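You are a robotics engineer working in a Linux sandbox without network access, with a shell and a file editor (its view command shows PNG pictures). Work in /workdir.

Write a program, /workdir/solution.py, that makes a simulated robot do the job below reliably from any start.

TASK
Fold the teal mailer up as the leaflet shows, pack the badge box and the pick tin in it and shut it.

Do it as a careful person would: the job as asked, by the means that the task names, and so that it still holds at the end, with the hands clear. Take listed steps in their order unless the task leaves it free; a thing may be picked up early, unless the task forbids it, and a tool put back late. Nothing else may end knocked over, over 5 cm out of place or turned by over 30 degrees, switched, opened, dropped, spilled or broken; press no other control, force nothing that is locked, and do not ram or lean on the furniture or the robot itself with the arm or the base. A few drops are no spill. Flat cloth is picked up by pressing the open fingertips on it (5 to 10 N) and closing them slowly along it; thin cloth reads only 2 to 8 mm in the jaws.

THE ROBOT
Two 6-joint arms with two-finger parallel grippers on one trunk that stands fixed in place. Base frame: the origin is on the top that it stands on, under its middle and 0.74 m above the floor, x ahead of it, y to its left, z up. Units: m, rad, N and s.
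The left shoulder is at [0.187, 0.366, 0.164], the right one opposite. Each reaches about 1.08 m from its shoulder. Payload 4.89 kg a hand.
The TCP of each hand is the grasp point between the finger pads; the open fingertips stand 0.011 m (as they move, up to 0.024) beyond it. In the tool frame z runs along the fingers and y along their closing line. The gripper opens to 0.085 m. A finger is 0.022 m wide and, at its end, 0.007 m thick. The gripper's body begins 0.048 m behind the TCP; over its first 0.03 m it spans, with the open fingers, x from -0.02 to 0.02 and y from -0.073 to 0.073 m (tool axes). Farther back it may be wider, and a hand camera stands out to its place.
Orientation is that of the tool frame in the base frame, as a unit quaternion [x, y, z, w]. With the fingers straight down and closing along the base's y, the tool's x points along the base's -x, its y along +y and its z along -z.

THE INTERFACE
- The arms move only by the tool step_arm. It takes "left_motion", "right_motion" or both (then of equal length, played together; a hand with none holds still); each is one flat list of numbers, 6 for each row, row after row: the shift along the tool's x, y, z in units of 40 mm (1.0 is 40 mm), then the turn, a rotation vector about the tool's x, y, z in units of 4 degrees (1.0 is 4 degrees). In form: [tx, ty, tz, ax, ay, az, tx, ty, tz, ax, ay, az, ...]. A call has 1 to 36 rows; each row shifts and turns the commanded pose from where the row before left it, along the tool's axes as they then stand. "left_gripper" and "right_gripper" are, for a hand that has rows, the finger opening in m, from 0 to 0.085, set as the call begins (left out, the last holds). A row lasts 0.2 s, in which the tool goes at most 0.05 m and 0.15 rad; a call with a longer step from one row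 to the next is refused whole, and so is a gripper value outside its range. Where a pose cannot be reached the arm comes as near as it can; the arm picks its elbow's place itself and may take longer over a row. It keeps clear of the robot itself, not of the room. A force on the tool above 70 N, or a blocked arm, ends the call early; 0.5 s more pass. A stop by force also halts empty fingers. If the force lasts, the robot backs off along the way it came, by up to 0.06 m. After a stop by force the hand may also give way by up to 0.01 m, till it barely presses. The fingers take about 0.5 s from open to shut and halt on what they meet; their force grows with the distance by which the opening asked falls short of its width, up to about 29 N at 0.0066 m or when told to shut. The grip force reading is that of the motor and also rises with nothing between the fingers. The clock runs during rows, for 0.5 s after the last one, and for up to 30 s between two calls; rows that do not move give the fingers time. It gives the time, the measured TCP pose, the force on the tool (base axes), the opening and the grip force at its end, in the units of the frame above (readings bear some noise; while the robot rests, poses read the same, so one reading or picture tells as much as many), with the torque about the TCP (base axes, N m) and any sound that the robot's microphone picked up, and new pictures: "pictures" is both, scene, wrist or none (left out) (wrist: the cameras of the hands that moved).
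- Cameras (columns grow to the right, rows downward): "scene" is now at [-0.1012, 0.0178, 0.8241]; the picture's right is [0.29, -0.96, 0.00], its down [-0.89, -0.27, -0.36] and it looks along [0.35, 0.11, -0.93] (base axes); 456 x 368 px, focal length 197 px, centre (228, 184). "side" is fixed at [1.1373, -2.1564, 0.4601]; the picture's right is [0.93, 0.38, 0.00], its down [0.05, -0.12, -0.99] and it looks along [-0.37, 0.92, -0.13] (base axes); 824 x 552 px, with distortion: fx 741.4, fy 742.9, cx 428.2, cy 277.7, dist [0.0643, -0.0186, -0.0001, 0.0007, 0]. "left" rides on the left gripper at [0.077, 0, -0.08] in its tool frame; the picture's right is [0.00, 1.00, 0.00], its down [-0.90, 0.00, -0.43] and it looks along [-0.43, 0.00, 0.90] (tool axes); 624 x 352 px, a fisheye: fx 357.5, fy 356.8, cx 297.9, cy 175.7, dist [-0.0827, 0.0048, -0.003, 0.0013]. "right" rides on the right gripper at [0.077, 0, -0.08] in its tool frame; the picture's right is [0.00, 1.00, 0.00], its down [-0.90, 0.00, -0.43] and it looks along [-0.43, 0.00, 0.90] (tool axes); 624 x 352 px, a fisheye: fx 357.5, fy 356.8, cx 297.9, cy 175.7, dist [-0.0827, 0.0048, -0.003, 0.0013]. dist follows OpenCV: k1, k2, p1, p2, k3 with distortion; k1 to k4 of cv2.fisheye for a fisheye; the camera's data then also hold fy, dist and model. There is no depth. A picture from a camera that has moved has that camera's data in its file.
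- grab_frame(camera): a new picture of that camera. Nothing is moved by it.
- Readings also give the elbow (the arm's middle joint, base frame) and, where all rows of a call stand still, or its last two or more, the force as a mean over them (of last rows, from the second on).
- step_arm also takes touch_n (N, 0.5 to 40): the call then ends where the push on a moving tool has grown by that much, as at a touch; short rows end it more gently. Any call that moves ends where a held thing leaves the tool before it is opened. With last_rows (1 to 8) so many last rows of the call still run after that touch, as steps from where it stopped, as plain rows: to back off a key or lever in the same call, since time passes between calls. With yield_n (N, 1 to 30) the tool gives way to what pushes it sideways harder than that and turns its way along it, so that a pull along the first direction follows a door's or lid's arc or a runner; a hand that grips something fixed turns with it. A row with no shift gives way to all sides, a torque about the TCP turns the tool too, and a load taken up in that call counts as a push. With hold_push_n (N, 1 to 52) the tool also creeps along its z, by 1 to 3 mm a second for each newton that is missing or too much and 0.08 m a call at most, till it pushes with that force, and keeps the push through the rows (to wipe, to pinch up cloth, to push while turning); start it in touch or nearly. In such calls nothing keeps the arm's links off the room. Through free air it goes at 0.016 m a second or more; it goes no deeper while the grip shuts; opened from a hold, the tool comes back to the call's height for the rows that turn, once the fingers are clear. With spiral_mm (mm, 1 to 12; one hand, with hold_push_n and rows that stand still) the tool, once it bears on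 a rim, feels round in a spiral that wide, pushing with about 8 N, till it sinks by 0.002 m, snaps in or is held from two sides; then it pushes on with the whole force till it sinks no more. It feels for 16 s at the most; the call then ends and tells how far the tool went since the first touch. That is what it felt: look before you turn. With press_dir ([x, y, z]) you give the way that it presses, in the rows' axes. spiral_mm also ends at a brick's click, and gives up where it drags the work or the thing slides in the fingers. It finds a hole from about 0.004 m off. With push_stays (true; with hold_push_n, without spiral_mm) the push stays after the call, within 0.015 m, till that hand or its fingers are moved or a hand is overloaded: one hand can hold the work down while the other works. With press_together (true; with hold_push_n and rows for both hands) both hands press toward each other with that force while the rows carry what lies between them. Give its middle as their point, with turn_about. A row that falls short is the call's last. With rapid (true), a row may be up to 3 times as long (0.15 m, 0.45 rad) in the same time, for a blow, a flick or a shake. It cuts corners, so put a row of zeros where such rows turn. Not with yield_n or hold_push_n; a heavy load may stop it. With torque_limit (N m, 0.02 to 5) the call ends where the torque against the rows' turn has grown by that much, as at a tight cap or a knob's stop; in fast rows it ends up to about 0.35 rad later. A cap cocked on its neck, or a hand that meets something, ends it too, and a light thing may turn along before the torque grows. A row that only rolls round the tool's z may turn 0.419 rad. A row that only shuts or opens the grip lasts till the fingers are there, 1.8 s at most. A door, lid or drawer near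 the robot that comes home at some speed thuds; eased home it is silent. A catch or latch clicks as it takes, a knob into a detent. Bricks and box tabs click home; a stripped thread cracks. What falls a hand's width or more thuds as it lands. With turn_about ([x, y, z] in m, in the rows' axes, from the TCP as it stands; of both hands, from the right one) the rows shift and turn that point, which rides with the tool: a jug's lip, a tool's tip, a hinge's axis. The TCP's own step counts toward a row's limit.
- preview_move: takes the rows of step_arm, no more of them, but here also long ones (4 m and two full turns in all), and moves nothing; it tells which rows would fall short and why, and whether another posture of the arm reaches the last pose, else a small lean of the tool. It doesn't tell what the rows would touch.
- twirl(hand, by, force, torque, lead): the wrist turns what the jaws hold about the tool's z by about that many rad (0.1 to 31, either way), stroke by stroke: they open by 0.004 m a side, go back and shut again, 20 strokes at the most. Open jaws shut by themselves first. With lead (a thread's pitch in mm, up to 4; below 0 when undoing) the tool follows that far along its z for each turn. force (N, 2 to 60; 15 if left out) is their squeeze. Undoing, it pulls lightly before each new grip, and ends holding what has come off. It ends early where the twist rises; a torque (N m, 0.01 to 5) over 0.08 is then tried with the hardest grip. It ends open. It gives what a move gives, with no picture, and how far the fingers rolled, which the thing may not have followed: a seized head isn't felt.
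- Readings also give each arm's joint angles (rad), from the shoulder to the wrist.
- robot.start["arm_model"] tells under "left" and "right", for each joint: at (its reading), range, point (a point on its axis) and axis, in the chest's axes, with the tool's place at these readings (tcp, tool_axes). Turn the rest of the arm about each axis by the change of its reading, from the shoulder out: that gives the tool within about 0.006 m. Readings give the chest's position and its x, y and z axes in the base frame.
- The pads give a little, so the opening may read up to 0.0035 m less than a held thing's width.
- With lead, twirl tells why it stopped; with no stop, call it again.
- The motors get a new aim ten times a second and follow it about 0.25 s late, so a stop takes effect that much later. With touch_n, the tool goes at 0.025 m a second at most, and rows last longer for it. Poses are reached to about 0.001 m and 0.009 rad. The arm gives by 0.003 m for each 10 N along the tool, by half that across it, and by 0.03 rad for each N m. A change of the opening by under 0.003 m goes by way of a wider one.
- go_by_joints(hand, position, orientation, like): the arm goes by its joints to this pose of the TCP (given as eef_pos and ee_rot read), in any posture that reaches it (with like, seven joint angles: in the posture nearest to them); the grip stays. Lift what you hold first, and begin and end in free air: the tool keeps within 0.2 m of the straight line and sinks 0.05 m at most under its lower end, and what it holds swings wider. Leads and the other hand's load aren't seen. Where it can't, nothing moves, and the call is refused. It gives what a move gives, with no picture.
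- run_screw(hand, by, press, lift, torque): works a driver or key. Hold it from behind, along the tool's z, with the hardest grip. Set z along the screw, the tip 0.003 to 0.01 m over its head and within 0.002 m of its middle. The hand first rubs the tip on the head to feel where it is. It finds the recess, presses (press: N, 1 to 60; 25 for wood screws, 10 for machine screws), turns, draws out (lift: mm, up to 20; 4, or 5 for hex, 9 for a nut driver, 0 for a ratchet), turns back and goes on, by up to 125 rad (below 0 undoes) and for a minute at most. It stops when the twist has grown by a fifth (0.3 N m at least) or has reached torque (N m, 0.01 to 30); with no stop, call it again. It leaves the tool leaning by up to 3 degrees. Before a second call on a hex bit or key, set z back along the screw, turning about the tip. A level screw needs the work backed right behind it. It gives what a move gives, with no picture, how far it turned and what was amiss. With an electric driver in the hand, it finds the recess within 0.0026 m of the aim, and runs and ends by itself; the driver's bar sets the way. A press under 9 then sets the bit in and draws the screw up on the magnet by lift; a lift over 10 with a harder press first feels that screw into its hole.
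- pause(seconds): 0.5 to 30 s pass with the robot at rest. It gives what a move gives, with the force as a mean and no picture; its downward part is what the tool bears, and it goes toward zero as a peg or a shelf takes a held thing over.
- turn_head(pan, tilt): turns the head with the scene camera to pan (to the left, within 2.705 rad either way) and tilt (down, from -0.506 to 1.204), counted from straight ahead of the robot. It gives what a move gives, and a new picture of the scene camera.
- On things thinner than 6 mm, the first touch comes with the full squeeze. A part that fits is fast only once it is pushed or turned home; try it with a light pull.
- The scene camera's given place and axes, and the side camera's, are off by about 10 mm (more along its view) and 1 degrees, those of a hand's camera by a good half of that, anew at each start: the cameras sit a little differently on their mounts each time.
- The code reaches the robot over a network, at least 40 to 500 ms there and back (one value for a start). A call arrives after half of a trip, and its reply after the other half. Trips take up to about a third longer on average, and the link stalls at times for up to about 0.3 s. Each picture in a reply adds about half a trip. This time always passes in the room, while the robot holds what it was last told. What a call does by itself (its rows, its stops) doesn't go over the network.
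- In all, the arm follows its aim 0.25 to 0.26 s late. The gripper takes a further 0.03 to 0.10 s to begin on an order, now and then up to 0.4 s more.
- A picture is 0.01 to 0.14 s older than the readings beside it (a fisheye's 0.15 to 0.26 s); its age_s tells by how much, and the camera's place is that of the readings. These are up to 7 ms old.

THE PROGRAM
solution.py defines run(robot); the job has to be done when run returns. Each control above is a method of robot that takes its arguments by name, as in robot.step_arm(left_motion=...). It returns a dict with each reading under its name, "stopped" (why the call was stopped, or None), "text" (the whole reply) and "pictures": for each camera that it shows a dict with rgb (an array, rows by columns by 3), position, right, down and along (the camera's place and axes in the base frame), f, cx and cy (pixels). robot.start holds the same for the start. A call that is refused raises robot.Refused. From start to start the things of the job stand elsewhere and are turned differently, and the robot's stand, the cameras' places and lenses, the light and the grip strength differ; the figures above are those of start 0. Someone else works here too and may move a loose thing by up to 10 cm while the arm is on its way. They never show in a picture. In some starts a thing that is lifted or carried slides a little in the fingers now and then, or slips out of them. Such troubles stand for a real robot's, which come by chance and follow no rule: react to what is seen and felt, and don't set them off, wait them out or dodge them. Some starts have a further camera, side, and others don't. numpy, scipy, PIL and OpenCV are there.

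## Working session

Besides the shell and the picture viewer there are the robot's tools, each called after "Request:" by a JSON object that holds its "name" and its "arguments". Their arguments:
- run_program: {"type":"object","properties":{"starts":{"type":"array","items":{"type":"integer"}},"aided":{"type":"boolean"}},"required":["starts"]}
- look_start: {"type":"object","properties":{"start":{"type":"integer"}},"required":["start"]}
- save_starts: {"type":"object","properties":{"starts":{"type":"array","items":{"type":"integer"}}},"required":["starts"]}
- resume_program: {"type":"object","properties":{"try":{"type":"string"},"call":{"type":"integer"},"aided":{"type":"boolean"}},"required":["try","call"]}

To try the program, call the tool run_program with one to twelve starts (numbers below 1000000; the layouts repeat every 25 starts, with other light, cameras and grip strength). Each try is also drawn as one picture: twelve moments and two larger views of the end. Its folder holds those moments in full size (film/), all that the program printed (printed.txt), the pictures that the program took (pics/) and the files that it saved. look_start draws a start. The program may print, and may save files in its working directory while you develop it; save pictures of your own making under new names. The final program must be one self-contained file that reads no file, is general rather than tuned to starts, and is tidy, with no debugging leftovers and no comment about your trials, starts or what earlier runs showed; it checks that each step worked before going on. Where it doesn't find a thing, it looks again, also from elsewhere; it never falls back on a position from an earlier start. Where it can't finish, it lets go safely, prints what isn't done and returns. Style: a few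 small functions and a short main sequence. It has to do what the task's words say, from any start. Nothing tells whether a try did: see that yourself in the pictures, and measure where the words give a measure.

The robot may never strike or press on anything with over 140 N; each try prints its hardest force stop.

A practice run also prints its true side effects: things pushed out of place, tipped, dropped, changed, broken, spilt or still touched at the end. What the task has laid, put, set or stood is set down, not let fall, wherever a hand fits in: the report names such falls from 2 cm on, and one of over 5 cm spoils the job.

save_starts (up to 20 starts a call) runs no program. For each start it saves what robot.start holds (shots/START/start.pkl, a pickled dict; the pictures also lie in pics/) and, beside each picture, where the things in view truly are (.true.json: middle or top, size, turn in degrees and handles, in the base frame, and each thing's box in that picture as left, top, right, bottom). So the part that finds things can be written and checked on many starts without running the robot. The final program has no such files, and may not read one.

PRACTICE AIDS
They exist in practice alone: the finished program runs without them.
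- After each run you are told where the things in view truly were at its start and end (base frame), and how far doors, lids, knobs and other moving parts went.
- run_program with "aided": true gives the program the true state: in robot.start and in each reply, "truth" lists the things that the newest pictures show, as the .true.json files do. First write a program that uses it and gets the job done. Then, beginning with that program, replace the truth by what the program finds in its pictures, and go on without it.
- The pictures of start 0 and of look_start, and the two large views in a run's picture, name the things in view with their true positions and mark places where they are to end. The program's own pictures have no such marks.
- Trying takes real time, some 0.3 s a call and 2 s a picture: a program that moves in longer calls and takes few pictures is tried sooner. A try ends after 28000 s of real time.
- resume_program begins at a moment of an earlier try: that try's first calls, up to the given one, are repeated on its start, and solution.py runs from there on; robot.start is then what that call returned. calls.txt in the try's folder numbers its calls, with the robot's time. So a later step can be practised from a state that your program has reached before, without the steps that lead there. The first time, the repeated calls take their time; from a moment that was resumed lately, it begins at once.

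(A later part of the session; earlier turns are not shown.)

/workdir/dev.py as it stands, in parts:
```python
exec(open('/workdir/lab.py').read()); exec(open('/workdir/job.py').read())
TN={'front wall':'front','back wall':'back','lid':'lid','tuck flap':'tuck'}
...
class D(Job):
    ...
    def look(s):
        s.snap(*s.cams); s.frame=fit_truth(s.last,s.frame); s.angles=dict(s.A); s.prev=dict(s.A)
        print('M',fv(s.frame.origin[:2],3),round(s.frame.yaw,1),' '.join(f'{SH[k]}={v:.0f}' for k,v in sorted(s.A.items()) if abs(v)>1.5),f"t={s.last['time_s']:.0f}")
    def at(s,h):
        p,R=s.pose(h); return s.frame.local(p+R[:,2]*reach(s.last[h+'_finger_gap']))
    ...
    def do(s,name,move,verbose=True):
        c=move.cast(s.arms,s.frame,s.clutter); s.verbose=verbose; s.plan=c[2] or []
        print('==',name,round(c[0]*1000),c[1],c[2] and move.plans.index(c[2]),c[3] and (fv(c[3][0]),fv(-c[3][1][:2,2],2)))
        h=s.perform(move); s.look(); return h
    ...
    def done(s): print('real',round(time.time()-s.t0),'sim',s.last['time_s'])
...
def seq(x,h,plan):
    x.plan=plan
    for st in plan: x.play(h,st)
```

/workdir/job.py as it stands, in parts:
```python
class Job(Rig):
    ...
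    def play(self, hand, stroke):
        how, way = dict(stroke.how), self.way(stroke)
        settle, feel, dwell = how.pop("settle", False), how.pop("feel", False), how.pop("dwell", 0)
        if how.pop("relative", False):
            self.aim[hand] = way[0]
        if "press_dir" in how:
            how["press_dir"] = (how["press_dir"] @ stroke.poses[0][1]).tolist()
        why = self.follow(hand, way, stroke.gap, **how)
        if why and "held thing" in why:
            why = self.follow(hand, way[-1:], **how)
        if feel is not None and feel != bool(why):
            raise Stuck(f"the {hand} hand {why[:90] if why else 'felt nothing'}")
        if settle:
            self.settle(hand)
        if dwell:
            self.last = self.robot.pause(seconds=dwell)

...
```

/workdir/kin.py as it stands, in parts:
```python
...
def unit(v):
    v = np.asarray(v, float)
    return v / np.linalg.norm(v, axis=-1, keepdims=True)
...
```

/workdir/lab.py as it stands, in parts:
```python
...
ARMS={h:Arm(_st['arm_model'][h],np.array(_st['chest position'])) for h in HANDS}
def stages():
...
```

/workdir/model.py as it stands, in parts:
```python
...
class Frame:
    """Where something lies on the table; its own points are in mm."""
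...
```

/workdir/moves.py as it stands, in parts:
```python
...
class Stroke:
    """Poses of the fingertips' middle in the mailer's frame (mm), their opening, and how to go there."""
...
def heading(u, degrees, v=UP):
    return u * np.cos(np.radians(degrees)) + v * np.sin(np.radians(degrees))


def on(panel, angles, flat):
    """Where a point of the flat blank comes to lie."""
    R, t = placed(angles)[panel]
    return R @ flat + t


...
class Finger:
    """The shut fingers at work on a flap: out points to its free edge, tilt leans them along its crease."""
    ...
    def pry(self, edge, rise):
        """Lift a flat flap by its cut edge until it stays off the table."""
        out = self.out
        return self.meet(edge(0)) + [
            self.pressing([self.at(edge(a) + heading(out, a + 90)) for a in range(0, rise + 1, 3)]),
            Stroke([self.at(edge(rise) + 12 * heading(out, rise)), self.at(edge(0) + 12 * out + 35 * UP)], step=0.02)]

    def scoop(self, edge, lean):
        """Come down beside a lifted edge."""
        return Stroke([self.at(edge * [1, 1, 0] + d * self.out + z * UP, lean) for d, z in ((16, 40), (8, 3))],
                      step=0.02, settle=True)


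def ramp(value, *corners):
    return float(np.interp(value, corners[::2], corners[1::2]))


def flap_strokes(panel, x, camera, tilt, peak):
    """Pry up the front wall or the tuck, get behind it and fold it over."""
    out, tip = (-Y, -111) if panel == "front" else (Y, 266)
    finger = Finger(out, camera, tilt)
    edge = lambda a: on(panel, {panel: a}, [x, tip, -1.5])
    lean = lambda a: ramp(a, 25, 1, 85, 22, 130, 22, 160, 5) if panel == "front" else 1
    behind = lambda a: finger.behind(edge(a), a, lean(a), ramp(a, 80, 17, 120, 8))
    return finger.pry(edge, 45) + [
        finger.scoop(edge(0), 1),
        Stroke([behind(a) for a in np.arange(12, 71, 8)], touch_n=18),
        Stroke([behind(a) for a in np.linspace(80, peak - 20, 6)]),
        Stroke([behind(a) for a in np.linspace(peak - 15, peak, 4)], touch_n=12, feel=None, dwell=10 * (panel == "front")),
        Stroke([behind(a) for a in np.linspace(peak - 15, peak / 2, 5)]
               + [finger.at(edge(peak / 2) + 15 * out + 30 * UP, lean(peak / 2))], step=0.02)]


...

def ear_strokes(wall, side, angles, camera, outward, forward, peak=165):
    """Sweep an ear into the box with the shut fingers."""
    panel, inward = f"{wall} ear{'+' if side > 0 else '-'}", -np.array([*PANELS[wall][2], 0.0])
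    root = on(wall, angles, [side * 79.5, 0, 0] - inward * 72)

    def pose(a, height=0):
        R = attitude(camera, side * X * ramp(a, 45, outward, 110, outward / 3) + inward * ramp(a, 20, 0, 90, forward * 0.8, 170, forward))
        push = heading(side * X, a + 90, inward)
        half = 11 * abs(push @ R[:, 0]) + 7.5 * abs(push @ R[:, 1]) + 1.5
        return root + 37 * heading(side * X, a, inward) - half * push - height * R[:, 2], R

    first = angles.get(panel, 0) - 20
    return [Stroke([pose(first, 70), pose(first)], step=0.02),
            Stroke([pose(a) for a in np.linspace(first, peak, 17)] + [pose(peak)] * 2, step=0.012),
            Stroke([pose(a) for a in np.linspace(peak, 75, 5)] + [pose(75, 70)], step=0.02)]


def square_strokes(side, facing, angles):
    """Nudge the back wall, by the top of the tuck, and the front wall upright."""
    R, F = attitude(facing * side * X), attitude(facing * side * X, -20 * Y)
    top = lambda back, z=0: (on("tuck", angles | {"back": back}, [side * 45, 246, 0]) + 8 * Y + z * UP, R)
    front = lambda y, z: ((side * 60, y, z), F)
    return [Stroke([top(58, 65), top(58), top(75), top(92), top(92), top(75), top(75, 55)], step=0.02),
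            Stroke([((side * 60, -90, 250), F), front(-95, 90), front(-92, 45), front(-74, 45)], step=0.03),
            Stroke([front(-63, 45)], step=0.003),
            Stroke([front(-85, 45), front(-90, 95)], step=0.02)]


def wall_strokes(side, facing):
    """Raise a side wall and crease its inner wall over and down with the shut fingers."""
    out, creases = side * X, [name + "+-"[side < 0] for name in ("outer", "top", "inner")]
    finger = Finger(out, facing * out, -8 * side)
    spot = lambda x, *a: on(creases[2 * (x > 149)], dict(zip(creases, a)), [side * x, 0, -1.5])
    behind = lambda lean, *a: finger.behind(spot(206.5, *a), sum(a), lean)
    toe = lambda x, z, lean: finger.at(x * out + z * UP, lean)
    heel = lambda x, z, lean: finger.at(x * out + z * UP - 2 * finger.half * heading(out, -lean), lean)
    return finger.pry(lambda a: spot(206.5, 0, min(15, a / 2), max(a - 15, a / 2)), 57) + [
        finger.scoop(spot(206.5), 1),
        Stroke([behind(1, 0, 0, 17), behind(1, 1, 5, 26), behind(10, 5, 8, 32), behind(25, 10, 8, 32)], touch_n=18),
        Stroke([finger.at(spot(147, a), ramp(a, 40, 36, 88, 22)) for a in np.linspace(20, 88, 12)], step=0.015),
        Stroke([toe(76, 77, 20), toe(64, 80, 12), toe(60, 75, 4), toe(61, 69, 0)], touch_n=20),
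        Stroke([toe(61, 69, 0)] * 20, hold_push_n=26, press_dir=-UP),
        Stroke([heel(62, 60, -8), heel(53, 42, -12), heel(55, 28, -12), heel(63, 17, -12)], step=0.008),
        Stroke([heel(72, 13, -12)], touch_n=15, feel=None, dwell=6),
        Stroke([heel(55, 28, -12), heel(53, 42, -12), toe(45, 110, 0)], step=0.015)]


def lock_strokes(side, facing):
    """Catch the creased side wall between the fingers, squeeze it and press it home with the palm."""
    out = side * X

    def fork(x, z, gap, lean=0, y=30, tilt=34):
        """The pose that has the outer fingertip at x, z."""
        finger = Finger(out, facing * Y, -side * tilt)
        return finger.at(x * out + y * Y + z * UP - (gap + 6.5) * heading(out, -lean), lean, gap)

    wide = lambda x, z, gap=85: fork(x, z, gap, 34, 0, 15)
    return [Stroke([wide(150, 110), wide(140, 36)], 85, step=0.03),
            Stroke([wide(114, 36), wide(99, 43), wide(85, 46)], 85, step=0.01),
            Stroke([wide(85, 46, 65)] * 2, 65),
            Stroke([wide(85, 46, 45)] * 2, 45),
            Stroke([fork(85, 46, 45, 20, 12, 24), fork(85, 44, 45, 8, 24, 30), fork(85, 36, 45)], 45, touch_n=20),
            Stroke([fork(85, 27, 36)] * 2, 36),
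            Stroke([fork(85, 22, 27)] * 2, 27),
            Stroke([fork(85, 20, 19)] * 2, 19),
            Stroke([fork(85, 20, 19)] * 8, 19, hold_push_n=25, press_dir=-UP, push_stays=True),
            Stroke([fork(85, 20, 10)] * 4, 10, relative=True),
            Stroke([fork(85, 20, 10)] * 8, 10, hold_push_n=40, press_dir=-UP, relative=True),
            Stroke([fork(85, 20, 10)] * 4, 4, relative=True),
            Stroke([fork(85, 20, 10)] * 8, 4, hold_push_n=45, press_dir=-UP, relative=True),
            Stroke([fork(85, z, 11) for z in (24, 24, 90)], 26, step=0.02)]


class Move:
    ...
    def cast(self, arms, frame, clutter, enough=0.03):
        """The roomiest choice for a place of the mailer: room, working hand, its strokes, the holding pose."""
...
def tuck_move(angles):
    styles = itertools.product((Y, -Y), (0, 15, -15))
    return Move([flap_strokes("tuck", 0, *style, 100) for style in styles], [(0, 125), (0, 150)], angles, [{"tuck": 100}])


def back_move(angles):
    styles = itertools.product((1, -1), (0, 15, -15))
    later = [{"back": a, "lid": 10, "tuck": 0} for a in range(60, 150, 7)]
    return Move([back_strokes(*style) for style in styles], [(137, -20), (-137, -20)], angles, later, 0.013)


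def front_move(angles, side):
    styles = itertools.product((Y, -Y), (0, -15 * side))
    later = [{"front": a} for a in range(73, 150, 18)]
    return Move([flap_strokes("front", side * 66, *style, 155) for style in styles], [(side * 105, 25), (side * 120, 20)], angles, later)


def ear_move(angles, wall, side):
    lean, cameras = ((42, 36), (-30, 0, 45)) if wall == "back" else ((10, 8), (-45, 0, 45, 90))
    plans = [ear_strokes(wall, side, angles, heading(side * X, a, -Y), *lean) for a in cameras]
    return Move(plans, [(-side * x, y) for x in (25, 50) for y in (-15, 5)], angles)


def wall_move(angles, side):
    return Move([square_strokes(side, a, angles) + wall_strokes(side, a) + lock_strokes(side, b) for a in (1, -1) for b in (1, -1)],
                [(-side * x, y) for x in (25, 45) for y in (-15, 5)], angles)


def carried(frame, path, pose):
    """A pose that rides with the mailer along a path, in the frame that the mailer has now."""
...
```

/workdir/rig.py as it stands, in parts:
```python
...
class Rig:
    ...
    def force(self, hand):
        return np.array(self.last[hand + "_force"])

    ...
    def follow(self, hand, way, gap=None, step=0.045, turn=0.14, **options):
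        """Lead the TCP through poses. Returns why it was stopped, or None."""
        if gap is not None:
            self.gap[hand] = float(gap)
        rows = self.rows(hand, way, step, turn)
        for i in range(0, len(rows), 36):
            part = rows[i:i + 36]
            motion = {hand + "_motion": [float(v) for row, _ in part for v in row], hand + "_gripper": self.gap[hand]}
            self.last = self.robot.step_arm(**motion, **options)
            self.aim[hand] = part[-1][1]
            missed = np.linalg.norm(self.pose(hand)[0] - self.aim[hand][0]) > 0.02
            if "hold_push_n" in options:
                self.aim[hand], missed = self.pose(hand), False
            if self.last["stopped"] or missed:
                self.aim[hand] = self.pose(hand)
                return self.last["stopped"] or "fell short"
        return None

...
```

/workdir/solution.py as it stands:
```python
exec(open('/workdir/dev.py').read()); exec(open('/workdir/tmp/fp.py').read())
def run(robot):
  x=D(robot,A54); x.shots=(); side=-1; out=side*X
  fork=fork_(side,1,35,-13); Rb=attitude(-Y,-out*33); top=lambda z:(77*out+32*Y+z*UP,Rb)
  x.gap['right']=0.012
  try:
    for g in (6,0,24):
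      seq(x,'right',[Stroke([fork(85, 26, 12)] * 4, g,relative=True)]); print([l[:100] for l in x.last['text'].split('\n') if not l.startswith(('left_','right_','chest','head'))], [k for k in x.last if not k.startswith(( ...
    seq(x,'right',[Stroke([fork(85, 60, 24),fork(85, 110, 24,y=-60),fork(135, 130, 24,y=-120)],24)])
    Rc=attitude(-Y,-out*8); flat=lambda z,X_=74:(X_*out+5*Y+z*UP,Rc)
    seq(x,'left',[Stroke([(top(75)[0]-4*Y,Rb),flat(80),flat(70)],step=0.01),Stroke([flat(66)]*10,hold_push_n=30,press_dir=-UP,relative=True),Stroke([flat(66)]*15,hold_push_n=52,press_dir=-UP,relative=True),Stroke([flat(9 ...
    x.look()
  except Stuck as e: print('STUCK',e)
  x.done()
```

Request:
{"name": "resume_program", "arguments": {"try": "056_start4", "call": 163, "aided": true}}

```text
start 4: the program ran to its end; ended at 295 s after 9 calls; force stops 0; side effects: mailer flap is still touched; picture: runs/057_start4/film.png
truly, at the start (base frame, m): teal mailer middle [0.301, 0.001, 0.002], turned 112.0 degrees; badge box middle [0.221, -0.269, 0.009], turned -117.0 degrees; teal mailer inside top [0.297, 0.0, 0.003], turned 112.0 degrees; pick tin middle [0.378, 0.355, 0.008], turned -39.0 degrees; teal mailer left inner wall middle [0.369, -0.163, 0.002], turned to 0.0 degrees (shut 90.0, open 0.0); teal mailer left front ear middle [0.415, -0.063, 0.002], turned to -0.0 degrees (shut 90.0, open 0.0); teal mailer left wall top middle [0.357, -0.133, 0.002], turned to 0.0 degrees (shut 90.0, open 0.0); teal mailer left outer wall middle [0.344, -0.103, 0.002], turned to -0.0 degrees (shut 90.0, open 0.0); teal mailer left back ear middle [0.266, -0.124, 0.002], turned to 0.0 degrees (shut 90.0, open 0.0); teal mailer front wall middle [0.377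, 0.033, 0.002], turned to 0.0 degrees (shut 90.0, open 0.0)
truly, at the end (base frame, m): teal mailer middle [0.317, 0.009, 0.003], turned 117.0 degrees; badge box middle [0.221, -0.269, 0.009], turned -117.0 degrees; teal mailer inside top [0.313, 0.007, 0.004], turned 117.0 degrees; pick tin middle [0.378, 0.355, 0.008], turned -39.0 degrees; teal mailer left wall top middle [0.353, -0.063, 0.062], turned to 87.1 degrees (shut 90.0, open 0.0); teal mailer left lid wing middle [0.298, -0.106, 0.111], turned to 0.6 degrees (shut 90.0, open 0.0); teal mailer left back ear middle [0.324, -0.078, 0.033], turned to 89.4 degrees (shut 90.0, open 0.0); teal mailer left inner wall middle [0.351, -0.059, 0.033], turned to 92.2 degrees (shut 90.0, open 0.0); teal mailer left outer wall middle [0.355, -0.066, 0.032], turned to 89.4 degrees (shut 90.0, open 0.0); teal mailer lid middle [0.255, -0.023, 0.11], turned to -1.7 degrees (shut 90.0, open 0.0); teal mailer left front ear middle [0.382, -0.048, 0.034], turned to 89.4 degrees (shut 90.0, open 0.0); teal mailer back wall middle [0.266, -0.017, 0.031], turned to 83.2 degrees (shut 90.0, open 0.0); teal mailer front wall middle [0.366, 0.034, 0.033], turned to 83.3 degrees (shut 90.0, open 0.0); teal mailer tuck flap middle [0.243, -0.03, 0.186], turned to -1.2 degrees (shut 90.0, open 0.0); teal mailer right lid wing middle [0.212, 0.06, 0.111], turned to 0.3 degrees (shut 90.0, open 0.0); teal mailer right back ear middle [0.219, 0.074, 0.029], turned to -1.1 degrees (shut 90.0, open 0.0)
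truly, parts that move: teal mailer left inner wall turns from 90 (shut) to 0 (open) degrees: 0 at the start, 0 to 119.2 on the way, 92.2 at the end; teal mailer left front ear turns from 90 (shut) to 0 (open) degrees: -0 at the start, -0 to 96.7 on the way, 89.4 at the end; teal mailer left wall top turns from 90 (shut) to 0 (open) degrees: 0 at the start, 0 to 88.7 on the way, 87.1 at the end; teal mailer left outer wall turns from 90 (shut) to 0 (open) degrees: -0 at the start, -0 to 91.7 on the way, 89.4 at the end; teal mailer left back ear turns from 90 (shut) to 0 (open) degrees: 0 at the start, 0 to 96.7 on the way, 89.4 at the end; teal mailer front wall turns from 90 (shut) to 0 (open) degrees: 0 at the start, 0 to 83.3 on the way, 83.3 at the end; teal mailer right front ear turns from 90 (shut) to 0 (open) degrees: -0.8 at the start, -0.8 to -0.8 on the way, -0.8 at the end; teal mailer right outer wall turns from 90 (shut) to 0 (open) degrees: 0.6 at the start, 0.6 to 0.6 on the way, 0.6 at the end
M (0.303 -0.001) 111.8 B=80 eB-=89 F=80 eF-=89 i-=108 lid=-5 o-=90 t-=66 t=278
0 r (-80 -13 32) g10 F(-8 2 1) t-=70 
['time_s: 279.8', "right joints allow a turn about the tool's z of: [2.793, -3.142]"] ['stopped', 'text', 'time_s', 'chest position', 'chest axes', 'head pan, tilt', 'truth', 'pictures']
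0 r (-80 -13 32) g10 F(-8 1 -0)  
['time_s: 281.4', "right joints allow a turn about the tool's z of: [2.793, -3.142]"] ['stopped', 'text', 'time_s', 'chest position', 'chest axes', 'head pan, tilt', 'truth', 'pictures']
0 r (-80 -13 33) g24 F(-1 0 0) i-=104 lid=-8 t-=76 (-0 1)0/1
['time_s: 283.5', "right joints allow a turn about the tool's z of: [2.793, -3.142]"] ['stopped', 'text', 'time_s', 'chest position', 'chest axes', 'head pan, tilt', 'truth', 'pictures']
0 r (-124 -121 137) g24 F(-0 1 0) i-=101 t-=78 (-0 1)0/1
0 l (-75 6 61) g0 F(2 2 22) lid=-5 (2 -18)6/1
   SOUND heard: click, click
1 l (-76 5 60) g0 F(2 4 30) B=82 F=82 i-=99 t-=81 (2 -18)6/2
2 l (-77 5 59) g0 F(2 3 52) i-=92 lid=-7 t-=89 (2 -18)6/3
3 l (-69 5 67) g0 F(0 -0 0) lid=-2 (4 -17)5/1
STUCK the left hand fell short
real 31 sim 294.5
```

```bash
cd /workdir; cat runs/046_start4/printed.txt | head -40; grep -h -E "^[0-9]+ [rl].*(F|B)=1[2-7][0-9]" runs/0[34]*/printed.txt | tail -12; cat runs/046_start4/solution.py
```

```text
M (0.301 0.001) 112.3  t=0
== tuck 10 left 1 ('(0 125 10)', '(-0.39 -0.39)')
M (0.304 0.002) 112.4 tuck=46 t=44
== back 30 right 3 ('(137 -20 10)', '(0.39 -0.39)')
M (0.305 0.003) 112.5 B=78 lid=6 tuck=6 t=92
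== front 30 left 0 ('(-120 20 10)', '(-0.54 0.00)')
M (0.304 0.001) 113.0 B=78 F=82 lid=6 tuck=6 t=142
== eb- 30 right 0 ('(50 -15 3)', '(-0.00 -0.00)')
M (0.304 0.001) 113.0 B=73 eB-=81 F=69 lid=6 tuck=6 t=162
== ef- 18 right 0 ('(25 -15 6)', '(0.29 -0.00)')
M (0.304 0.001) 112.9 B=73 eB-=81 F=72 eF-=87 lid=6 tuck=6 t=180
== w- 30 right 0 ('(45 -15 6)', '(0.29 -0.00)')
H l (45 -15 5) g0 F(8 6 43)  
0 r (-223 -1 4) g0 F(-0 0 -0)  
1 r (-220 -0 1) g0 F(0 -1 0)  
2 r (-217 1 1) g0 F(-0 -0 -0)  
3 r (-217 0 1) g0 F(-16 1 1)  
4 r (-186 -0 52) g0 F(-3 1 1) i-=52 t-=12 
5 r (-228 2 36) g0 F(-1 -0 0) i-=22 t-=-0 
6 r (-225 -1 4) g0 F(-0 -0 -1)  
7 r (-190 0 39) g0 F(-0 0 -1) i-=36 o-=8 t-=6 
8 r (-118 -0 58) g0 F(-1 1 2) i-=27 o-=64 t-=3 
9 r (-137 -1 44) g45 F(-0 -0 0)  
10 r (-72 0 61) g48 F(-3 1 2) B=71 eB-=126 eF-=126 i-=31 o-=100 t-=9 
11 r (-63 30 46) g51 F(1 3 7) B=67 eB-=115 F=68 eF-=116 i-=47 t-=45 
12 r (-68 30 42) g46 F(-6 6 18) eB-=103 eF-=104 i-=42 o-=93 t-=61 
13 r (-71 30 38) g45 F(-2 7 14) eB-=98 eF-=99 o-=90 t-=66 
14 r (-75 30 35) g45 F(1 7 14) eB-=89 eF-=90 i-=45 o-=87 
15 r (-77 29 36) g44 F(9 7 21) eF-=88 
16 r (-77 30 37) g39 F(-0 4 11) eF-=91 
17 r (-80 31 76) g30 F(-0 -0 1) eB-=82 eF-=87 i-=40 o-=74 t-=56 
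STUCK the right hand stopped in row 2 (right hand): the held thing left the tool; the commanded pose is now the
real 362 sim 231.3
8 r (66 -33 40) g0 F(-0 -2 1) F=127 
9 r (67 -22 32) g0 F(-3 -5 9) F=145 eF+=-18 eF-=-18 
8 r (66 -31 39) g0 F(-1 -2 1) F=128 
9 r (66 -24 35) g0 F(1 -2 3) F=138 eF+=-6 eF-=-5 lid=84 
11 r (66 -32 37) g0 F(0 -2 1) F=129 
12 r (67 -27 32) g0 F(-0 -3 3) F=138 eF+=-6 eF-=-5 
11 r (66 -31 36) g0 F(1 -1 1) F=130 
12 r (66 -27 32) g0 F(1 -3 2) F=139 eF+=-6 eF-=-5 t+=2 
4 l (0 -86 88) g3 F(-1 1 0) B=138 eB-=-4 lid=15 tuck=-21 w-=-4 (1 -2)-1/0
4 l (1 -86 89) g3 F(2 -1 3) B=137 eB-=-4 lid=17 tuck=-22 
8 r (67 -30 38) g0 F(-1 -3 0) F=131 
9 r (67 -26 34) g0 F(-1 -3 3) F=138 eF+=-5 eF-=-5 
exec(open('/workdir/dev.py').read())
def run(robot):
  x=D(robot); x.wrist=True
  try:
    x.do('tuck',tuck_move(x.angles),False)
    x.do('back',back_move(x.angles),False)
    x.wrist=False
    x.do('front',front_move(x.angles,-1),False)
    x.do('eb-',ear_move(x.angles,'back',-1),False)
    x.do('ef-',ear_move(x.angles,'front',-1),False)
    x.shots=(9,10,11,13,15)
    x.do('w-',wall_move(x.angles,-1))
  except Stuck as e: print('STUCK',e)
  x.done()
```

```bash
cd /workdir; python3 - <<'E'
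s=open('/workdir/job.py').read()
s=s.replace("""        if dwell:
            self.last = self.robot.pause(seconds=dwell)""","""        for part in range(0, dwell, 30):
            self.last = self.robot.pause(seconds=min(dwell - part, 30))""")
open('/workdir/job.py','w').write(s)
E
cat > solution.py <<'E'
exec(open('/workdir/dev.py').read())
def run(robot):
  x=D(robot); x.wrist=True
  try:
    x.do('tuck',tuck_move(x.angles),False)
    m=back_move(x.angles)
    for P in m.plans: P[4].how['dwell']=(60,25)[V]
    x.do('back',m,False)
    x.wrist=False
    m=front_move(x.angles,-1)
    for P in m.plans:
      P[9].how['dwell']=(60,0)[V]
      if V: P.insert(10,Stroke([P[9].poses[0]]*6,hold_push_n=12,press_dir=unit([0,0.6,-1]),relative=True,push_stays=True,dwell=10))
    x.do('front',m,V==1)
    for i in range(2): x.last=robot.pause(seconds=20); x.look()
  except Stuck as e: print('STUCK',e)
  x.done()
E
```

```text
(no output)
```

Request:
{"name": "run_program", "arguments": {"starts": [4,29], "aided": true}}

```text
start 4: the program ran to its end; ended at 289 s after 82 calls; force stops 0; side effects: none; picture: runs/058_start4/film.png
truly, at the start (base frame, m): teal mailer middle [0.301, 0.001, 0.002], turned 112.0 degrees; badge box middle [0.221, -0.269, 0.009], turned -117.0 degrees; teal mailer inside top [0.297, 0.0, 0.003], turned 112.0 degrees; pick tin middle [0.378, 0.355, 0.008], turned -39.0 degrees; teal mailer left inner wall middle [0.369, -0.163, 0.002], turned to 0.0 degrees (shut 90.0, open 0.0); teal mailer left front ear middle [0.415, -0.063, 0.002], turned to -0.0 degrees (shut 90.0, open 0.0); teal mailer left wall top middle [0.357, -0.133, 0.002], turned to 0.0 degrees (shut 90.0, open 0.0); teal mailer left outer wall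 middle [0.344, -0.103, 0.002], turned to -0.0 degrees (shut 90.0, open 0.0); teal mailer left back ear middle [0.266, -0.124, 0.002], turned to 0.0 degrees (shut 90.0, open 0.0); teal mailer front wall middle [0.377, 0.033, 0.002], turned to 0.0 degrees (shut 90.0, open 0.0)
truly, at the end (base frame, m): teal mailer middle [0.303, 0.0, 0.002], turned 114.0 degrees; badge box middle [0.221, -0.269, 0.009], turned -117.0 degrees; teal mailer inside top [0.299, -0.002, 0.003], turned 114.0 degrees; pick tin middle [0.378, 0.355, 0.008], turned -39.0 degrees; teal mailer left wall top middle [0.361, -0.134, 0.002], turned to 1.2 degrees (shut 90.0, open 0.0); teal mailer left inner wall middle [0.374, -0.163, 0.002], turned to -0.0 degrees (shut 90.0, open 0.0); teal mailer left back ear middle [0.29, -0.118, 0.029], turned to -1.1 degrees (shut 90.0, open 0.0); teal mailer left outer wall middle [0.348, -0.104, 0.002], turned to -0.0 degrees (shut 90.0, open 0.0); teal mailer left front ear middle [0.396, -0.072, 0.029], turned to -0.9 degrees (shut 90.0, open 0.0); teal mailer left lid wing middle [0.277, -0.113, 0.11], turned to 0.6 degrees (shut 90.0, open 0.0); teal mailer front wall middle [0.355, 0.023, 0.03], turned to 81.6 degrees (shut 90.0, open 0.0); teal mailer back wall middle [0.249, -0.023, 0.031], turned to 79.0 degrees (shut 90.0, open 0.0); teal mailer lid middle [0.239, -0.028, 0.11], turned to 4.9 degrees (shut 90.0, open 0.0); teal mailer right front ear middle [0.314, 0.117, 0.029], turned to -0.9 degrees (shut 90.0, open 0.0); teal mailer tuck flap middle [0.234, -0.03, 0.186], turned to 5.5 degrees (shut 90.0, open 0.0); teal mailer right outer wall middle [0.257, 0.104, 0.002], turned to 0.0 degrees (shut 90.0, open 0.0)
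truly, parts that move: teal mailer left inner wall turns from 90 (shut) to 0 (open) degrees: 0 at the start, 0 to 0 on the way, -0 at the end; teal mailer left front ear turns from 90 (shut) to 0 (open) degrees: -0 at the start, -5.4 to 0.2 on the way, -0.9 at the end; teal mailer left wall top turns from 90 (shut) to 0 (open) degrees: 0 at the start, 0 to 1.9 on the way, 1.2 at the end; teal mailer left outer wall turns from 90 (shut) to 0 (open) degrees: -0 at the start, -0.2 to 0.4 on the way, -0 at the end; teal mailer left back ear turns from 90 (shut) to 0 (open) degrees: 0 at the start, -1.2 to 0.3 on the way, -1.1 at the end; teal mailer front wall turns from 90 (shut) to 0 (open) degrees: 0 at the start, 0 to 138.4 on the way, 81.6 at the end; teal mailer tuck flap turns from 90 (shut) to 0 (open) degrees: -0 at the start, -21.8 to 94.4 on the way, 5.5 at the end; teal mailer lid turns from 90 (shut) to 0 (open) degrees: -0 at the start, -0 to 16.9 on the way, 4.9 at the end
M (0.301 0.001) 112.3  t=0
== tuck 10 left 1 ('(0 125 10)', '(-0.39 -0.39)')
M (0.304 0.001) 112.3 tuck=46 t=49
== back 30 right 3 ('(137 -20 10)', '(0.39 -0.39)')
M (0.305 0.002) 112.3 B=79 lid=5 tuck=6 t=147
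== front 30 left 0 ('(-120 20 10)', '(-0.54 0.00)')
M (0.303 0.000) 113.6 B=79 F=82 lid=5 tuck=6 t=247
M (0.303 0.000) 113.6 B=79 F=82 lid=5 tuck=6 t=268
M (0.303 0.000) 113.6 B=79 F=82 lid=5 tuck=6 t=288
real 443 sim 288.3

start 29: the program ran to its end; ended at 193 s after 78 calls; force stops 0; side effects: none; picture: runs/058_start29/film.png
truly, at the start (base frame, m): teal mailer middle [0.301, 0.001, 0.002], turned 112.0 degrees; badge box middle [0.221, -0.269, 0.009], turned -117.0 degrees; teal mailer inside top [0.297, 0.0, 0.003], turned 112.0 degrees; pick tin middle [0.378, 0.355, 0.008], turned -39.0 degrees; teal mailer left front ear middle [0.415, -0.063, 0.002], turned to -0.0 degrees (shut 90.0, open 0.0); teal mailer left inner wall middle [0.369, -0.163, 0.002], turned to 0.0 degrees (shut 90.0, open 0.0); teal mailer left wall top middle [0.357, -0.133, 0.002], turned to 0.0 degrees (shut 90.0, open 0.0); teal mailer left outer wall middle [0.344, -0.103, 0.002], turned to -0.0 degrees (shut 90.0, open 0.0); teal mailer front wall middle [0.377, 0.033, 0.002], turned to 0.0 degrees (shut 90.0, open 0.0); teal mailer left back ear middle [0.266, -0.124, 0.002], turned to 0.0 degrees (shut 90.0, open 0.0); teal mailer back wall middle [0.225, -0.03, 0.002], turned to -0.0 degrees (shut 90.0, open 0.0); teal mailer right front ear middle [0.336, 0.127, 0.002], turned to -0.0 degrees (shut 90.0, open 0.0); teal mailer left lid wing middle [0.186, -0.147, 0.002], turned to 0.0 degrees (shut 90.0, open 0.0); teal mailer right outer wall middle [0.258, 0.106, 0.002], turned to -0.0 degrees (shut 90.0, open 0.0)
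truly, at the end (base frame, m): teal mailer middle [0.304, 0.001, 0.002], turned 112.0 degrees; badge box middle [0.221, -0.269, 0.009], turned -117.0 degrees; teal mailer inside top [0.301, -0.001, 0.003], turned 112.0 degrees; pick tin middle [0.378, 0.355, 0.008], turned -39.0 degrees; teal mailer left wall top middle [0.36, -0.134, 0.002], turned to 1.2 degrees (shut 90.0, open 0.0); teal mailer left inner wall middle [0.372, -0.164, 0.002], turned to -0.0 degrees (shut 90.0, open 0.0); teal mailer left back ear middle [0.29, -0.117, 0.029], turned to -1.2 degrees (shut 90.0, open 0.0); teal mailer left outer wall middle [0.348, -0.104, 0.002], turned to -0.0 degrees (shut 90.0, open 0.0); teal mailer left front ear middle [0.397, -0.072, 0.029], turned to -12.9 degrees (shut 90.0, open 0.0); teal mailer left lid wing middle [0.277, -0.112, 0.11], turned to 0.6 degrees (shut 90.0, open 0.0); teal mailer front wall middle [0.354, 0.021, 0.031], turned to 88.5 degrees (shut 90.0, open 0.0); teal mailer back wall middle [0.251, -0.022, 0.031], turned to 78.7 degrees (shut 90.0, open 0.0); teal mailer lid middle [0.241, -0.026, 0.11], turned to 6.1 degrees (shut 90.0, open 0.0); teal mailer right front ear middle [0.319, 0.118, 0.029], turned to -12.9 degrees (shut 90.0, open 0.0); teal mailer tuck flap middle [0.237, -0.027, 0.187], turned to 5.4 degrees (shut 90.0, open 0.0); teal mailer right outer wall middle [0.261, 0.105, 0.002], turned to 0.0 degrees (shut 90.0, open 0.0)
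truly, parts that move: teal mailer left front ear turns from 90 (shut) to 0 (open) degrees: -0 at the start, -29.8 to 0.3 on the way, -12.9 at the end; teal mailer left inner wall turns from 90 (shut) to 0 (open) degrees: 0 at the start, 0 to 0 on the way, -0 at the end; teal mailer left wall top turns from 90 (shut) to 0 (open) degrees: 0 at the start, 0 to 1.9 on the way, 1.2 at the end; teal mailer left outer wall turns from 90 (shut) to 0 (open) degrees: -0 at the start, -0.2 to 0.5 on the way, -0 at the end; teal mailer front wall turns from 90 (shut) to 0 (open) degrees: 0 at the start, 0 to 149.1 on the way, 88.5 at the end; teal mailer left back ear turns from 90 (shut) to 0 (open) degrees: 0 at the start, -1.3 to 0.3 on the way, -1.2 at the end; teal mailer back wall turns from 90 (shut) to 0 (open) degrees: -0 at the start, -0.2 to 137.2 on the way, 78.7 at the end; teal mailer right front ear turns from 90 (shut) to 0 (open) degrees: -0 at the start, -29.8 to 0.5 on the way, -12.9 at the end
M (0.301 0.001) 112.4  t=0
== tuck 10 left 1 ('(0 125 10)', '(-0.39 -0.39)')
M (0.305 0.002) 112.2 tuck=45 t=40
== back 30 right 3 ('(137 -20 10)', '(0.39 -0.39)')
M (0.305 0.002) 111.9 B=79 lid=6 tuck=6 t=102
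== front 30 left 0 ('(-120 20 10)', '(-0.54 0.00)')
H r (-120 19 6) g0 F(3 8 41)  
0 l (-66 -128 4) g0 F(0 -0 -0)  
1 l (-66 -125 0) g0 F(-0 -2 -1)  
2 l! (-66 -123 1) g0 F(-0 -1 -1)  
3 l (-66 -122 2) g0 F(2 -15 0)  
4 l (-66 -104 44) g0 F(3 -10 5) F=47 (0 1)0/1
5 l (-66 -130 33) g0 F(0 -0 0) F=18 
6 l (-66 -130 3) g0 F(-0 -0 0)  
7 l (-67 -82 36) g0 F(1 -3 -1) F=68 
8 l (-66 -28 35) g0 F(0 -3 0) F=134 
9 l! (-67 -25 34) g0 F(-0 -2 3) F=139 eF+=-5 eF-=-5 
10 l (-67 -20 26) g0 F(2 -1 12) F=149 eF+=-30 eF-=-30 
11 l (-65 -88 76) g0 F(-0 1 -0) F=88 eF+=-13 eF-=-13 
M (0.304 0.001) 112.3 B=79 F=88 eF+=-13 eF-=-13 lid=6 tuck=5 t=151
M (0.304 0.001) 112.3 B=79 F=88 eF+=-13 eF-=-13 lid=6 tuck=5 t=172
M (0.304 0.001) 112.3 B=79 F=88 eF+=-13 eF-=-13 lid=6 tuck=5 t=193
real 290 sim 192.9
```

```bash
cd /workdir; cp moves.py tmp/moves_v1.py; python3 - <<'E'
s=open('moves.py').read()
a=s.index('def flap_strokes'); b=s.index('def ear_strokes')
s=s[:a]+'''def flatten(finger, pose):
    """Bear on a wall that is folded over, so that its crease takes a set."""
    return Stroke([pose] * 6, hold_push_n=12, press_dir=unit(-0.6 * finger.out - UP), push_stays=True, dwell=8)


def flap_strokes(panel, x, camera, tilt):
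    """Pry up the front wall or the tuck, get behind it and fold it over."""
    out, tip, peak = (-Y, -111, 140) if panel == "front" else (Y, 266, 100)
    finger = Finger(out, camera, tilt)
    edge = lambda a: on(panel, {panel: a}, [x, tip, -1.5])
    lean = lambda a: ramp(a, 25, 1, 85, 22, 130, 22, 160, 5) if panel == "front" else 1
    behind = lambda a: finger.behind(edge(a), a, lean(a), ramp(a, 80, 17, 120, 8))
    return finger.pry(edge, 45) + [
        finger.scoop(edge(0), 1),
        Stroke([behind(a) for a in np.arange(12, 71, 8)], touch_n=18),
        Stroke([behind(a) for a in np.linspace(80, peak, 7)]),
        *[flatten(finger, behind(peak))] * (panel == "front"),
        Stroke([behind(a) for a in np.linspace(peak - 15, peak / 2, 5)]
               + [finger.at(edge(peak / 2) + 15 * out + 30 * UP, lean(peak / 2))], step=0.02, settle=True)]


def back_strokes(facing, tilt):
    """Pinch the raised tuck, by it lift the lid and the back wall like a page, then fold them over from behind."""
    finger = Finger(Y, facing * X, tilt)
    beside = lambda y, z: ((0, y, z + finger.rise), finger.upright)

    def grip(back, along=0):
        root = on("lid", {"back": back, "lid": ramp(back, 0, 0, 8, 10)}, [0, 213.5, 0])
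        return root + UP * (3 + finger.rise + along), finger.upright

    def behind(back, y=248, away=0):
        panel = "tuck" if y > 213.5 else "lid" if y > 111.5 else "back"
        return finger.at(on(panel, {"back": back, "lid": 6, "tuck": 12}, [0, y, -1.5]) + away)

    over = [behind(a) for a in range(30, 121, 10)] + [behind(124, 210), behind(130, 160), behind(136, 106)]
    return [Stroke([beside(232, z) for z in (85, 20, 8)], 56, step=0.03, settle=True),
            Stroke([beside(232, 8), beside(221, 4.5)], 38, touch_n=20),
            Stroke([beside(221, 4.5), beside(213.5, 4.5)], 20, touch_n=20),
            Stroke([grip(0)] * 3, 0),
            Stroke([grip(a) for a in (*range(0, 101, 5), 100, 100, 100, 85, 70, 55)], 0),
            Stroke([grip(55), grip(55), grip(55, 75)], 40, step=0.03),
            Stroke([behind(30, away=110 * UP + 20 * Y), behind(30, away=20 * Y)] + over, step=0.03),
            flatten(finger, over[-1]),
            Stroke(over[:2:-1] + [behind(60, away=50 * UP)], step=0.03, settle=True)]


'''+s[b:]
a=s.index('        Stroke([toe(61, 69, 0)] * 20'); b=s.index('def lock_strokes')
s=s[:a]+'''        Stroke([toe(61, 54, 0)] * 4, step=0.003),
        Stroke([toe(61, 63, 0), toe(56.5, 63, 0)] + [toe(56.5, 52, 0)] * 3, step=0.004, dwell=5),
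        Stroke([toe(56.5, 62, 0), heel(62, 60, -8), heel(53, 42, -12), heel(55, 28, -12)], step=0.008),
        Stroke([heel(63, 17, -12)], step=0.004),
        Stroke([heel(70, 14, -12)], step=0.002),
        Stroke([heel(79, 13, -12)], touch_n=14, feel=None),
        Stroke([heel(55, 28, -12), heel(53, 42, -12), toe(45, 110, 0)], step=0.015)]


'''+s[b:]
s=s.replace('flap_strokes("tuck", 0, *style, 100)','flap_strokes("tuck", 0, *style)').replace('side * 66, *style, 155)','side * 66, *style)')
s=s.replace('''later = [{"back": a, "lid": 10, "tuck": 0} for a in range(60, 150, 7)]''','''later = [{"back": a, "lid": 6} for a in range(60, 152, 7)]''')
s=s.replace("square_strokes(side, a, angles) + wall_strokes(side, a) + lock_strokes(side, b) for a in (1, -1) for b in (1, -1)]","square_strokes(side, a, angles) + wall_strokes(side, a) for a in (1, -1)]")
s=s.replace("[(-side * x, y) for x in (25, 45) for y in (-15, 5)], angles)\n\n\ndef carried","[(-side * x, y) for x in (25, 45) for y in (-5, 10)], angles)\n\n\ndef carried")
s=s.replace("top(75), top(92), top(92), top(75), top(75, 55)","top(75), top(95), top(95), top(75), top(75, 55)").replace("Stroke([front(-63, 45)], step=0.003)","Stroke([front(-60, 45)], step=0.003)")
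open('moves.py','w').write(s)
s=open('rig.py').read()
s=s.replace('''            if "hold_push_n" in options:
                self.aim[hand], missed = self.pose(hand), False
''','''            if "hold_push_n" in options:
                p, R = self.pose(hand)
                self.aim[hand], missed = (p - GIVE * self.force(hand), R), False
''').replace("missed = np.linalg.norm(self.pose(hand)[0] - self.aim[hand][0]) > 0.02","missed = np.linalg.norm(self.pose(hand)[0] - GIVE * self.force(hand) - self.aim[hand][0]) > 0.02").replace("ASIDE =","GIVE = 0.0003\nASIDE =",1)
open('rig.py','w').write(s)
E
cat > solution.py <<'E'
exec(open('/workdir/dev.py').read())
def run(robot):
  x=D(robot); x.wrist=True
  try:
    x.do('tuck',tuck_move(x.angles),False)
    x.do('back',back_move(x.angles))
    x.wrist=False
    x.do('front',front_move(x.angles,-1),False)
    x.do('eb-',ear_move(x.angles,'back',-1),False)
    x.do('ef-',ear_move(x.angles,'front',-1),False)
    x.do('w-',wall_move(x.angles,-1))
  except Stuck as e: print('STUCK',e)
  x.done()
E
cat > tmp/t1.py <<'E'
exec(open('/workdir/dev.py').read())
S=stages()
for k,m in S.items(): c=m.cast(ARMS,Frame(0.304,0,112),np.zeros((0,3))); print(k,round(c[0]*1000),c[1],end='; ')
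E
OMP_NUM_THREADS=1 python3 tmp/t1.py
```

```text
tuck 10 left; back 30 right; f+ 30 right; f- 30 left; ef1 26 left; eb1 -1000 None; ef-1 17 right; eb-1 30 right; w1 -1000 None; w-1 -2 right; 
```

Request:
{"name": "run_program", "arguments": {"starts": [4], "aided": true}}

```text
start 4: the program ran to its end; ended at 277 s after 147 calls; force stops 0; side effects: none; picture: runs/059_start4/film.png
truly, at the start (base frame, m): teal mailer middle [0.301, 0.001, 0.002], turned 112.0 degrees; badge box middle [0.221, -0.269, 0.009], turned -117.0 degrees; teal mailer inside top [0.297, 0.0, 0.003], turned 112.0 degrees; pick tin middle [0.378, 0.355, 0.008], turned -39.0 degrees; teal mailer left inner wall middle [0.369, -0.163, 0.002], turned to 0.0 degrees (shut 90.0, open 0.0); teal mailer left front ear middle [0.415, -0.063, 0.002], turned to -0.0 degrees (shut 90.0, open 0.0); teal mailer left wall top middle [0.357, -0.133, 0.002], turned to 0.0 degrees (shut 90.0, open 0.0); teal mailer left outer wall middle [0.344, -0.103, 0.002], turned to -0.0 degrees (shut 90.0, open 0.0); teal mailer left back ear middle [0.266, -0.124, 0.002], turned to 0.0 degrees (shut 90.0, open 0.0); teal mailer front wall middle [0.377, 0.033, 0.002], turned to 0.0 degrees (shut 90.0, open 0.0)
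truly, at the end (base frame, m): teal mailer middle [0.306, 0.002, 0.002], turned 112.0 degrees; badge box middle [0.221, -0.269, 0.009], turned -117.0 degrees; teal mailer inside top [0.302, 0.0, 0.003], turned 112.0 degrees; pick tin middle [0.378, 0.355, 0.008], turned -39.0 degrees; teal mailer left lid wing middle [0.286, -0.108, 0.112], turned to 0.6 degrees (shut 90.0, open 0.0); teal mailer left wall top middle [0.336, -0.073, 0.062], turned to 70.5 degrees (shut 90.0, open 0.0); teal mailer right front ear middle [0.321, 0.119, 0.029], turned to -11.7 degrees (shut 90.0, open 0.0); teal mailer right outer wall middle [0.262, 0.106, 0.002], turned to 0.1 degrees (shut 90.0, open 0.0); teal mailer front wall middle [0.356, 0.023, 0.031], turned to 85.5 degrees (shut 90.0, open 0.0); teal mailer right back ear middle [0.212, 0.074, 0.029], turned to -11.4 degrees (shut 90.0, open 0.0); teal mailer lid middle [0.25, -0.021, 0.111], turned to -1.2 degrees (shut 90.0, open 0.0); teal mailer back wall middle [0.255, -0.019, 0.031], turned to 86.7 degrees (shut 90.0, open 0.0); teal mailer right lid wing middle [0.214, 0.065, 0.112], turned to -1.5 degrees (shut 90.0, open 0.0); teal mailer left inner wall middle [0.334, -0.067, 0.034], turned to 104.5 degrees (shut 90.0, open 0.0); teal mailer tuck flap middle [0.249, -0.022, 0.188], turned to 10.8 degrees (shut 90.0, open 0.0); teal mailer left outer wall middle [0.337, -0.076, 0.031], turned to 89.5 degrees (shut 90.0, open 0.0)
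truly, parts that move: teal mailer left inner wall turns from 90 (shut) to 0 (open) degrees: 0 at the start, 0 to 104.6 on the way, 104.5 at the end; teal mailer left front ear turns from 90 (shut) to 0 (open) degrees: -0 at the start, -29 to 165.2 on the way, 89.4 at the end; teal mailer left wall top turns from 90 (shut) to 0 (open) degrees: 0 at the start, -1.5 to 97.5 on the way, 70.5 at the end; teal mailer left outer wall turns from 90 (shut) to 0 (open) degrees: -0 at the start, -2.1 to 90.1 on the way, 89.5 at the end; teal mailer left back ear turns from 90 (shut) to 0 (open) degrees: 0 at the start, -28.2 to 153.5 on the way, 89.4 at the end; teal mailer front wall turns from 90 (shut) to 0 (open) degrees: 0 at the start, 0 to 149 on the way, 85.5 at the end; teal mailer tuck flap turns from 90 (shut) to 0 (open) degrees: -0 at the start, -0 to 93.3 on the way, 10.8 at the end; teal mailer lid turns from 90 (shut) to 0 (open) degrees: -0 at the start, -1.3 to 4.2 on the way, -1.2 at the end
M (0.301 0.001) 112.3  t=0
== tuck 10 left 1 ('(0 125 10)', '(-0.39 -0.39)')
M (0.304 0.001) 112.2 tuck=45 t=52
== back 30 right 3 ('(-137 -20 10)', '(-0.39 -0.39)')
H l (-137 -20 6) g0 F(11 4 42)  
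0 r (-0 232 8) g56 F(-0 0 1)  
1 r (-1 221 5) g39 F(0 1 0) tuck=58 
2 r (-1 213 5) g20 F(1 2 2) tuck=79 
3 r (-1 213 5) g3 F(0 -2 0) tuck=89 
4 r (0 128 147) g3 F(-3 -0 2) B=59 i-=2 lid=4 o-=-2 tuck=26 (-0 -1)-0/1
5 r (-0 130 222) g40 F(-1 0 -1) B=44 lid=1 tuck=11 
6 r (-1 21 39) g0 F(1 1 2) B=134 o-=-0 
7 r (-1 12 28) g0 F(-1 4 10) B=148 eB+=-28 eB-=-28 
8 r (-0 139 229) g0 F(-0 -0 -1) B=87 eB-=-12 
M (0.306 0.001) 111.8 B=87 eB+=-12 eB-=-12 tuck=10 t=111
== front 30 left 0 ('(-105 25 7)', '(-0.54 0.00)')
M (0.306 -0.000) 112.2 B=86 eB+=-12 eB-=-12 F=88 eF+=-12 eF-=-12 tuck=10 t=160
== eb- 30 right 0 ('(50 -15 5)', '(0.29 -0.00)')
M (0.306 0.001) 112.2 B=86 eB+=-12 eB-=80 F=71 eF+=-12 eF-=-13 tuck=10 t=186
== ef- 16 right 0 ('(25 -15 6)', '(0.29 -0.00)')
  TRAVEL CHANGED {'back': 78.6}
M (0.306 0.001) 112.2 B=79 eB+=-12 eB-=80 F=78 eF+=-12 eF-=87 tuck=10 t=206
== w- 30 right 0 ('(25 -5 9)', '(0.54 -0.00)')
H l (25 -5 8) g0 F(3 1 43)  
0 r (-45 104 244) g0 F(0 1 0) B=86 
1 r (-60 -73 46) g0 F(0 0 -0) F=80 
2 r (-60 -64 45) g0 F(-2 -10 0) F=88 
3 r (-60 -90 94) g0 F(0 1 1) F=86 
4 r (-224 -0 4) g0 F(-0 -0 -0)  
5 r (-221 0 2) g0 F(-1 -1 -1)  
6 r! (-217 -0 1) g0 F(0 -1 0)  
7 r (-217 -0 1) g0 F(-16 1 0)  
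8 r (-184 -1 52) g0 F(-2 0 2) i-=53 t-=13 
9 r (-229 1 35) g0 F(-0 1 -0) i-=23 t-=-0 
10 r (-226 1 3) g0 F(-0 -1 -0)  
11 r (-189 0 38) g0 F(0 1 -1) i-=37 o-=8 t-=7 
12 r (-98 -0 61) g0 F(-1 0 -1) B=82 eB-=89 eF-=89 i-=24 o-=88 t-=2 
13 r (-72 -0 72) g0 F(0 1 4) i-=65 o-=90 t-=15 
14 r (-71 -0 62) g0 F(0 5 20) i-=36 o-=85 t-=80 
15 r (-66 -1 59) g0 F(1 6 17) B=86 i-=42 o-=90 t-=98 
16 r (-43 -0 27) g0 F(2 0 -0) i-=82 lid=-1 o-=87 t-=65 
17 r (-51 -1 16) g0 F(1 0 -0) t-=83 
18 r (-56 -1 15) g0 F(9 2 3) i-=86 o-=89 
19 r! (-58 0 14) g0 F(1 -0 -0) i-=105 t-=70 
20 r (-57 1 109) g0 F(-0 1 -0)  
M (0.306 0.002) 112.3 B=87 eB+=-11 eB-=89 F=86 eF+=-12 eF-=89 i-=104 o-=90 t-=70 tuck=11 t=277
real 422 sim 277.0
```

```bash
cd /workdir; tail -14 runs/059_start4/calls.txt | tr '\n' ';'; cat > solution.py <<'E'
exec(open('/workdir/dev.py').read())
A59={'front':86,'back':86,'lid':0,'tuck':10,'front ear-':89,'back ear-':89,'front ear+':-12,'back ear+':-12}
def run(robot):
  x=D(robot,A59); side=-1; out=side*X; x.gap['right']=0
  finger = Finger(out, out, -8 * side)
  toe = lambda x, z, lean: finger.at(x * out + z * UP, lean)
  heel = lambda x, z, lean: finger.at(x * out + z * UP - 2 * finger.half * heading(out, -lean), lean)
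  try:
    seq(x,'right',[Stroke([heel(a,14,-12)],step=0.002) for a in (68,70,72,74,76,78,80)]+[Stroke([heel(55, 28, -12), heel(53, 42, -12), toe(45, 80, 0),toe(66,75,0)], step=0.015),
     Stroke([toe(66,54,0)],step=0.004),Stroke([toe(66,50,0)],step=0.004),Stroke([toe(66,90,0)])])
    x.look()
  except Stuck as e: print('STUCK',e)
  x.done()
E
```

```text
134 248.1 s go_by_joints;135 250.8 s step_arm;136 254.2 s step_arm;137 256.6 s step_arm;138 258.9 s step_arm;139 261.5 s step_arm;140 267.1 s pause;141 269.7 s step_arm;142 271.1 s step_arm;143 272.6 s step_arm;144 273.7 s step_arm;145 275.9 s step_arm;146 277.0 s step_arm;147 277.1 s grab_frame;
```

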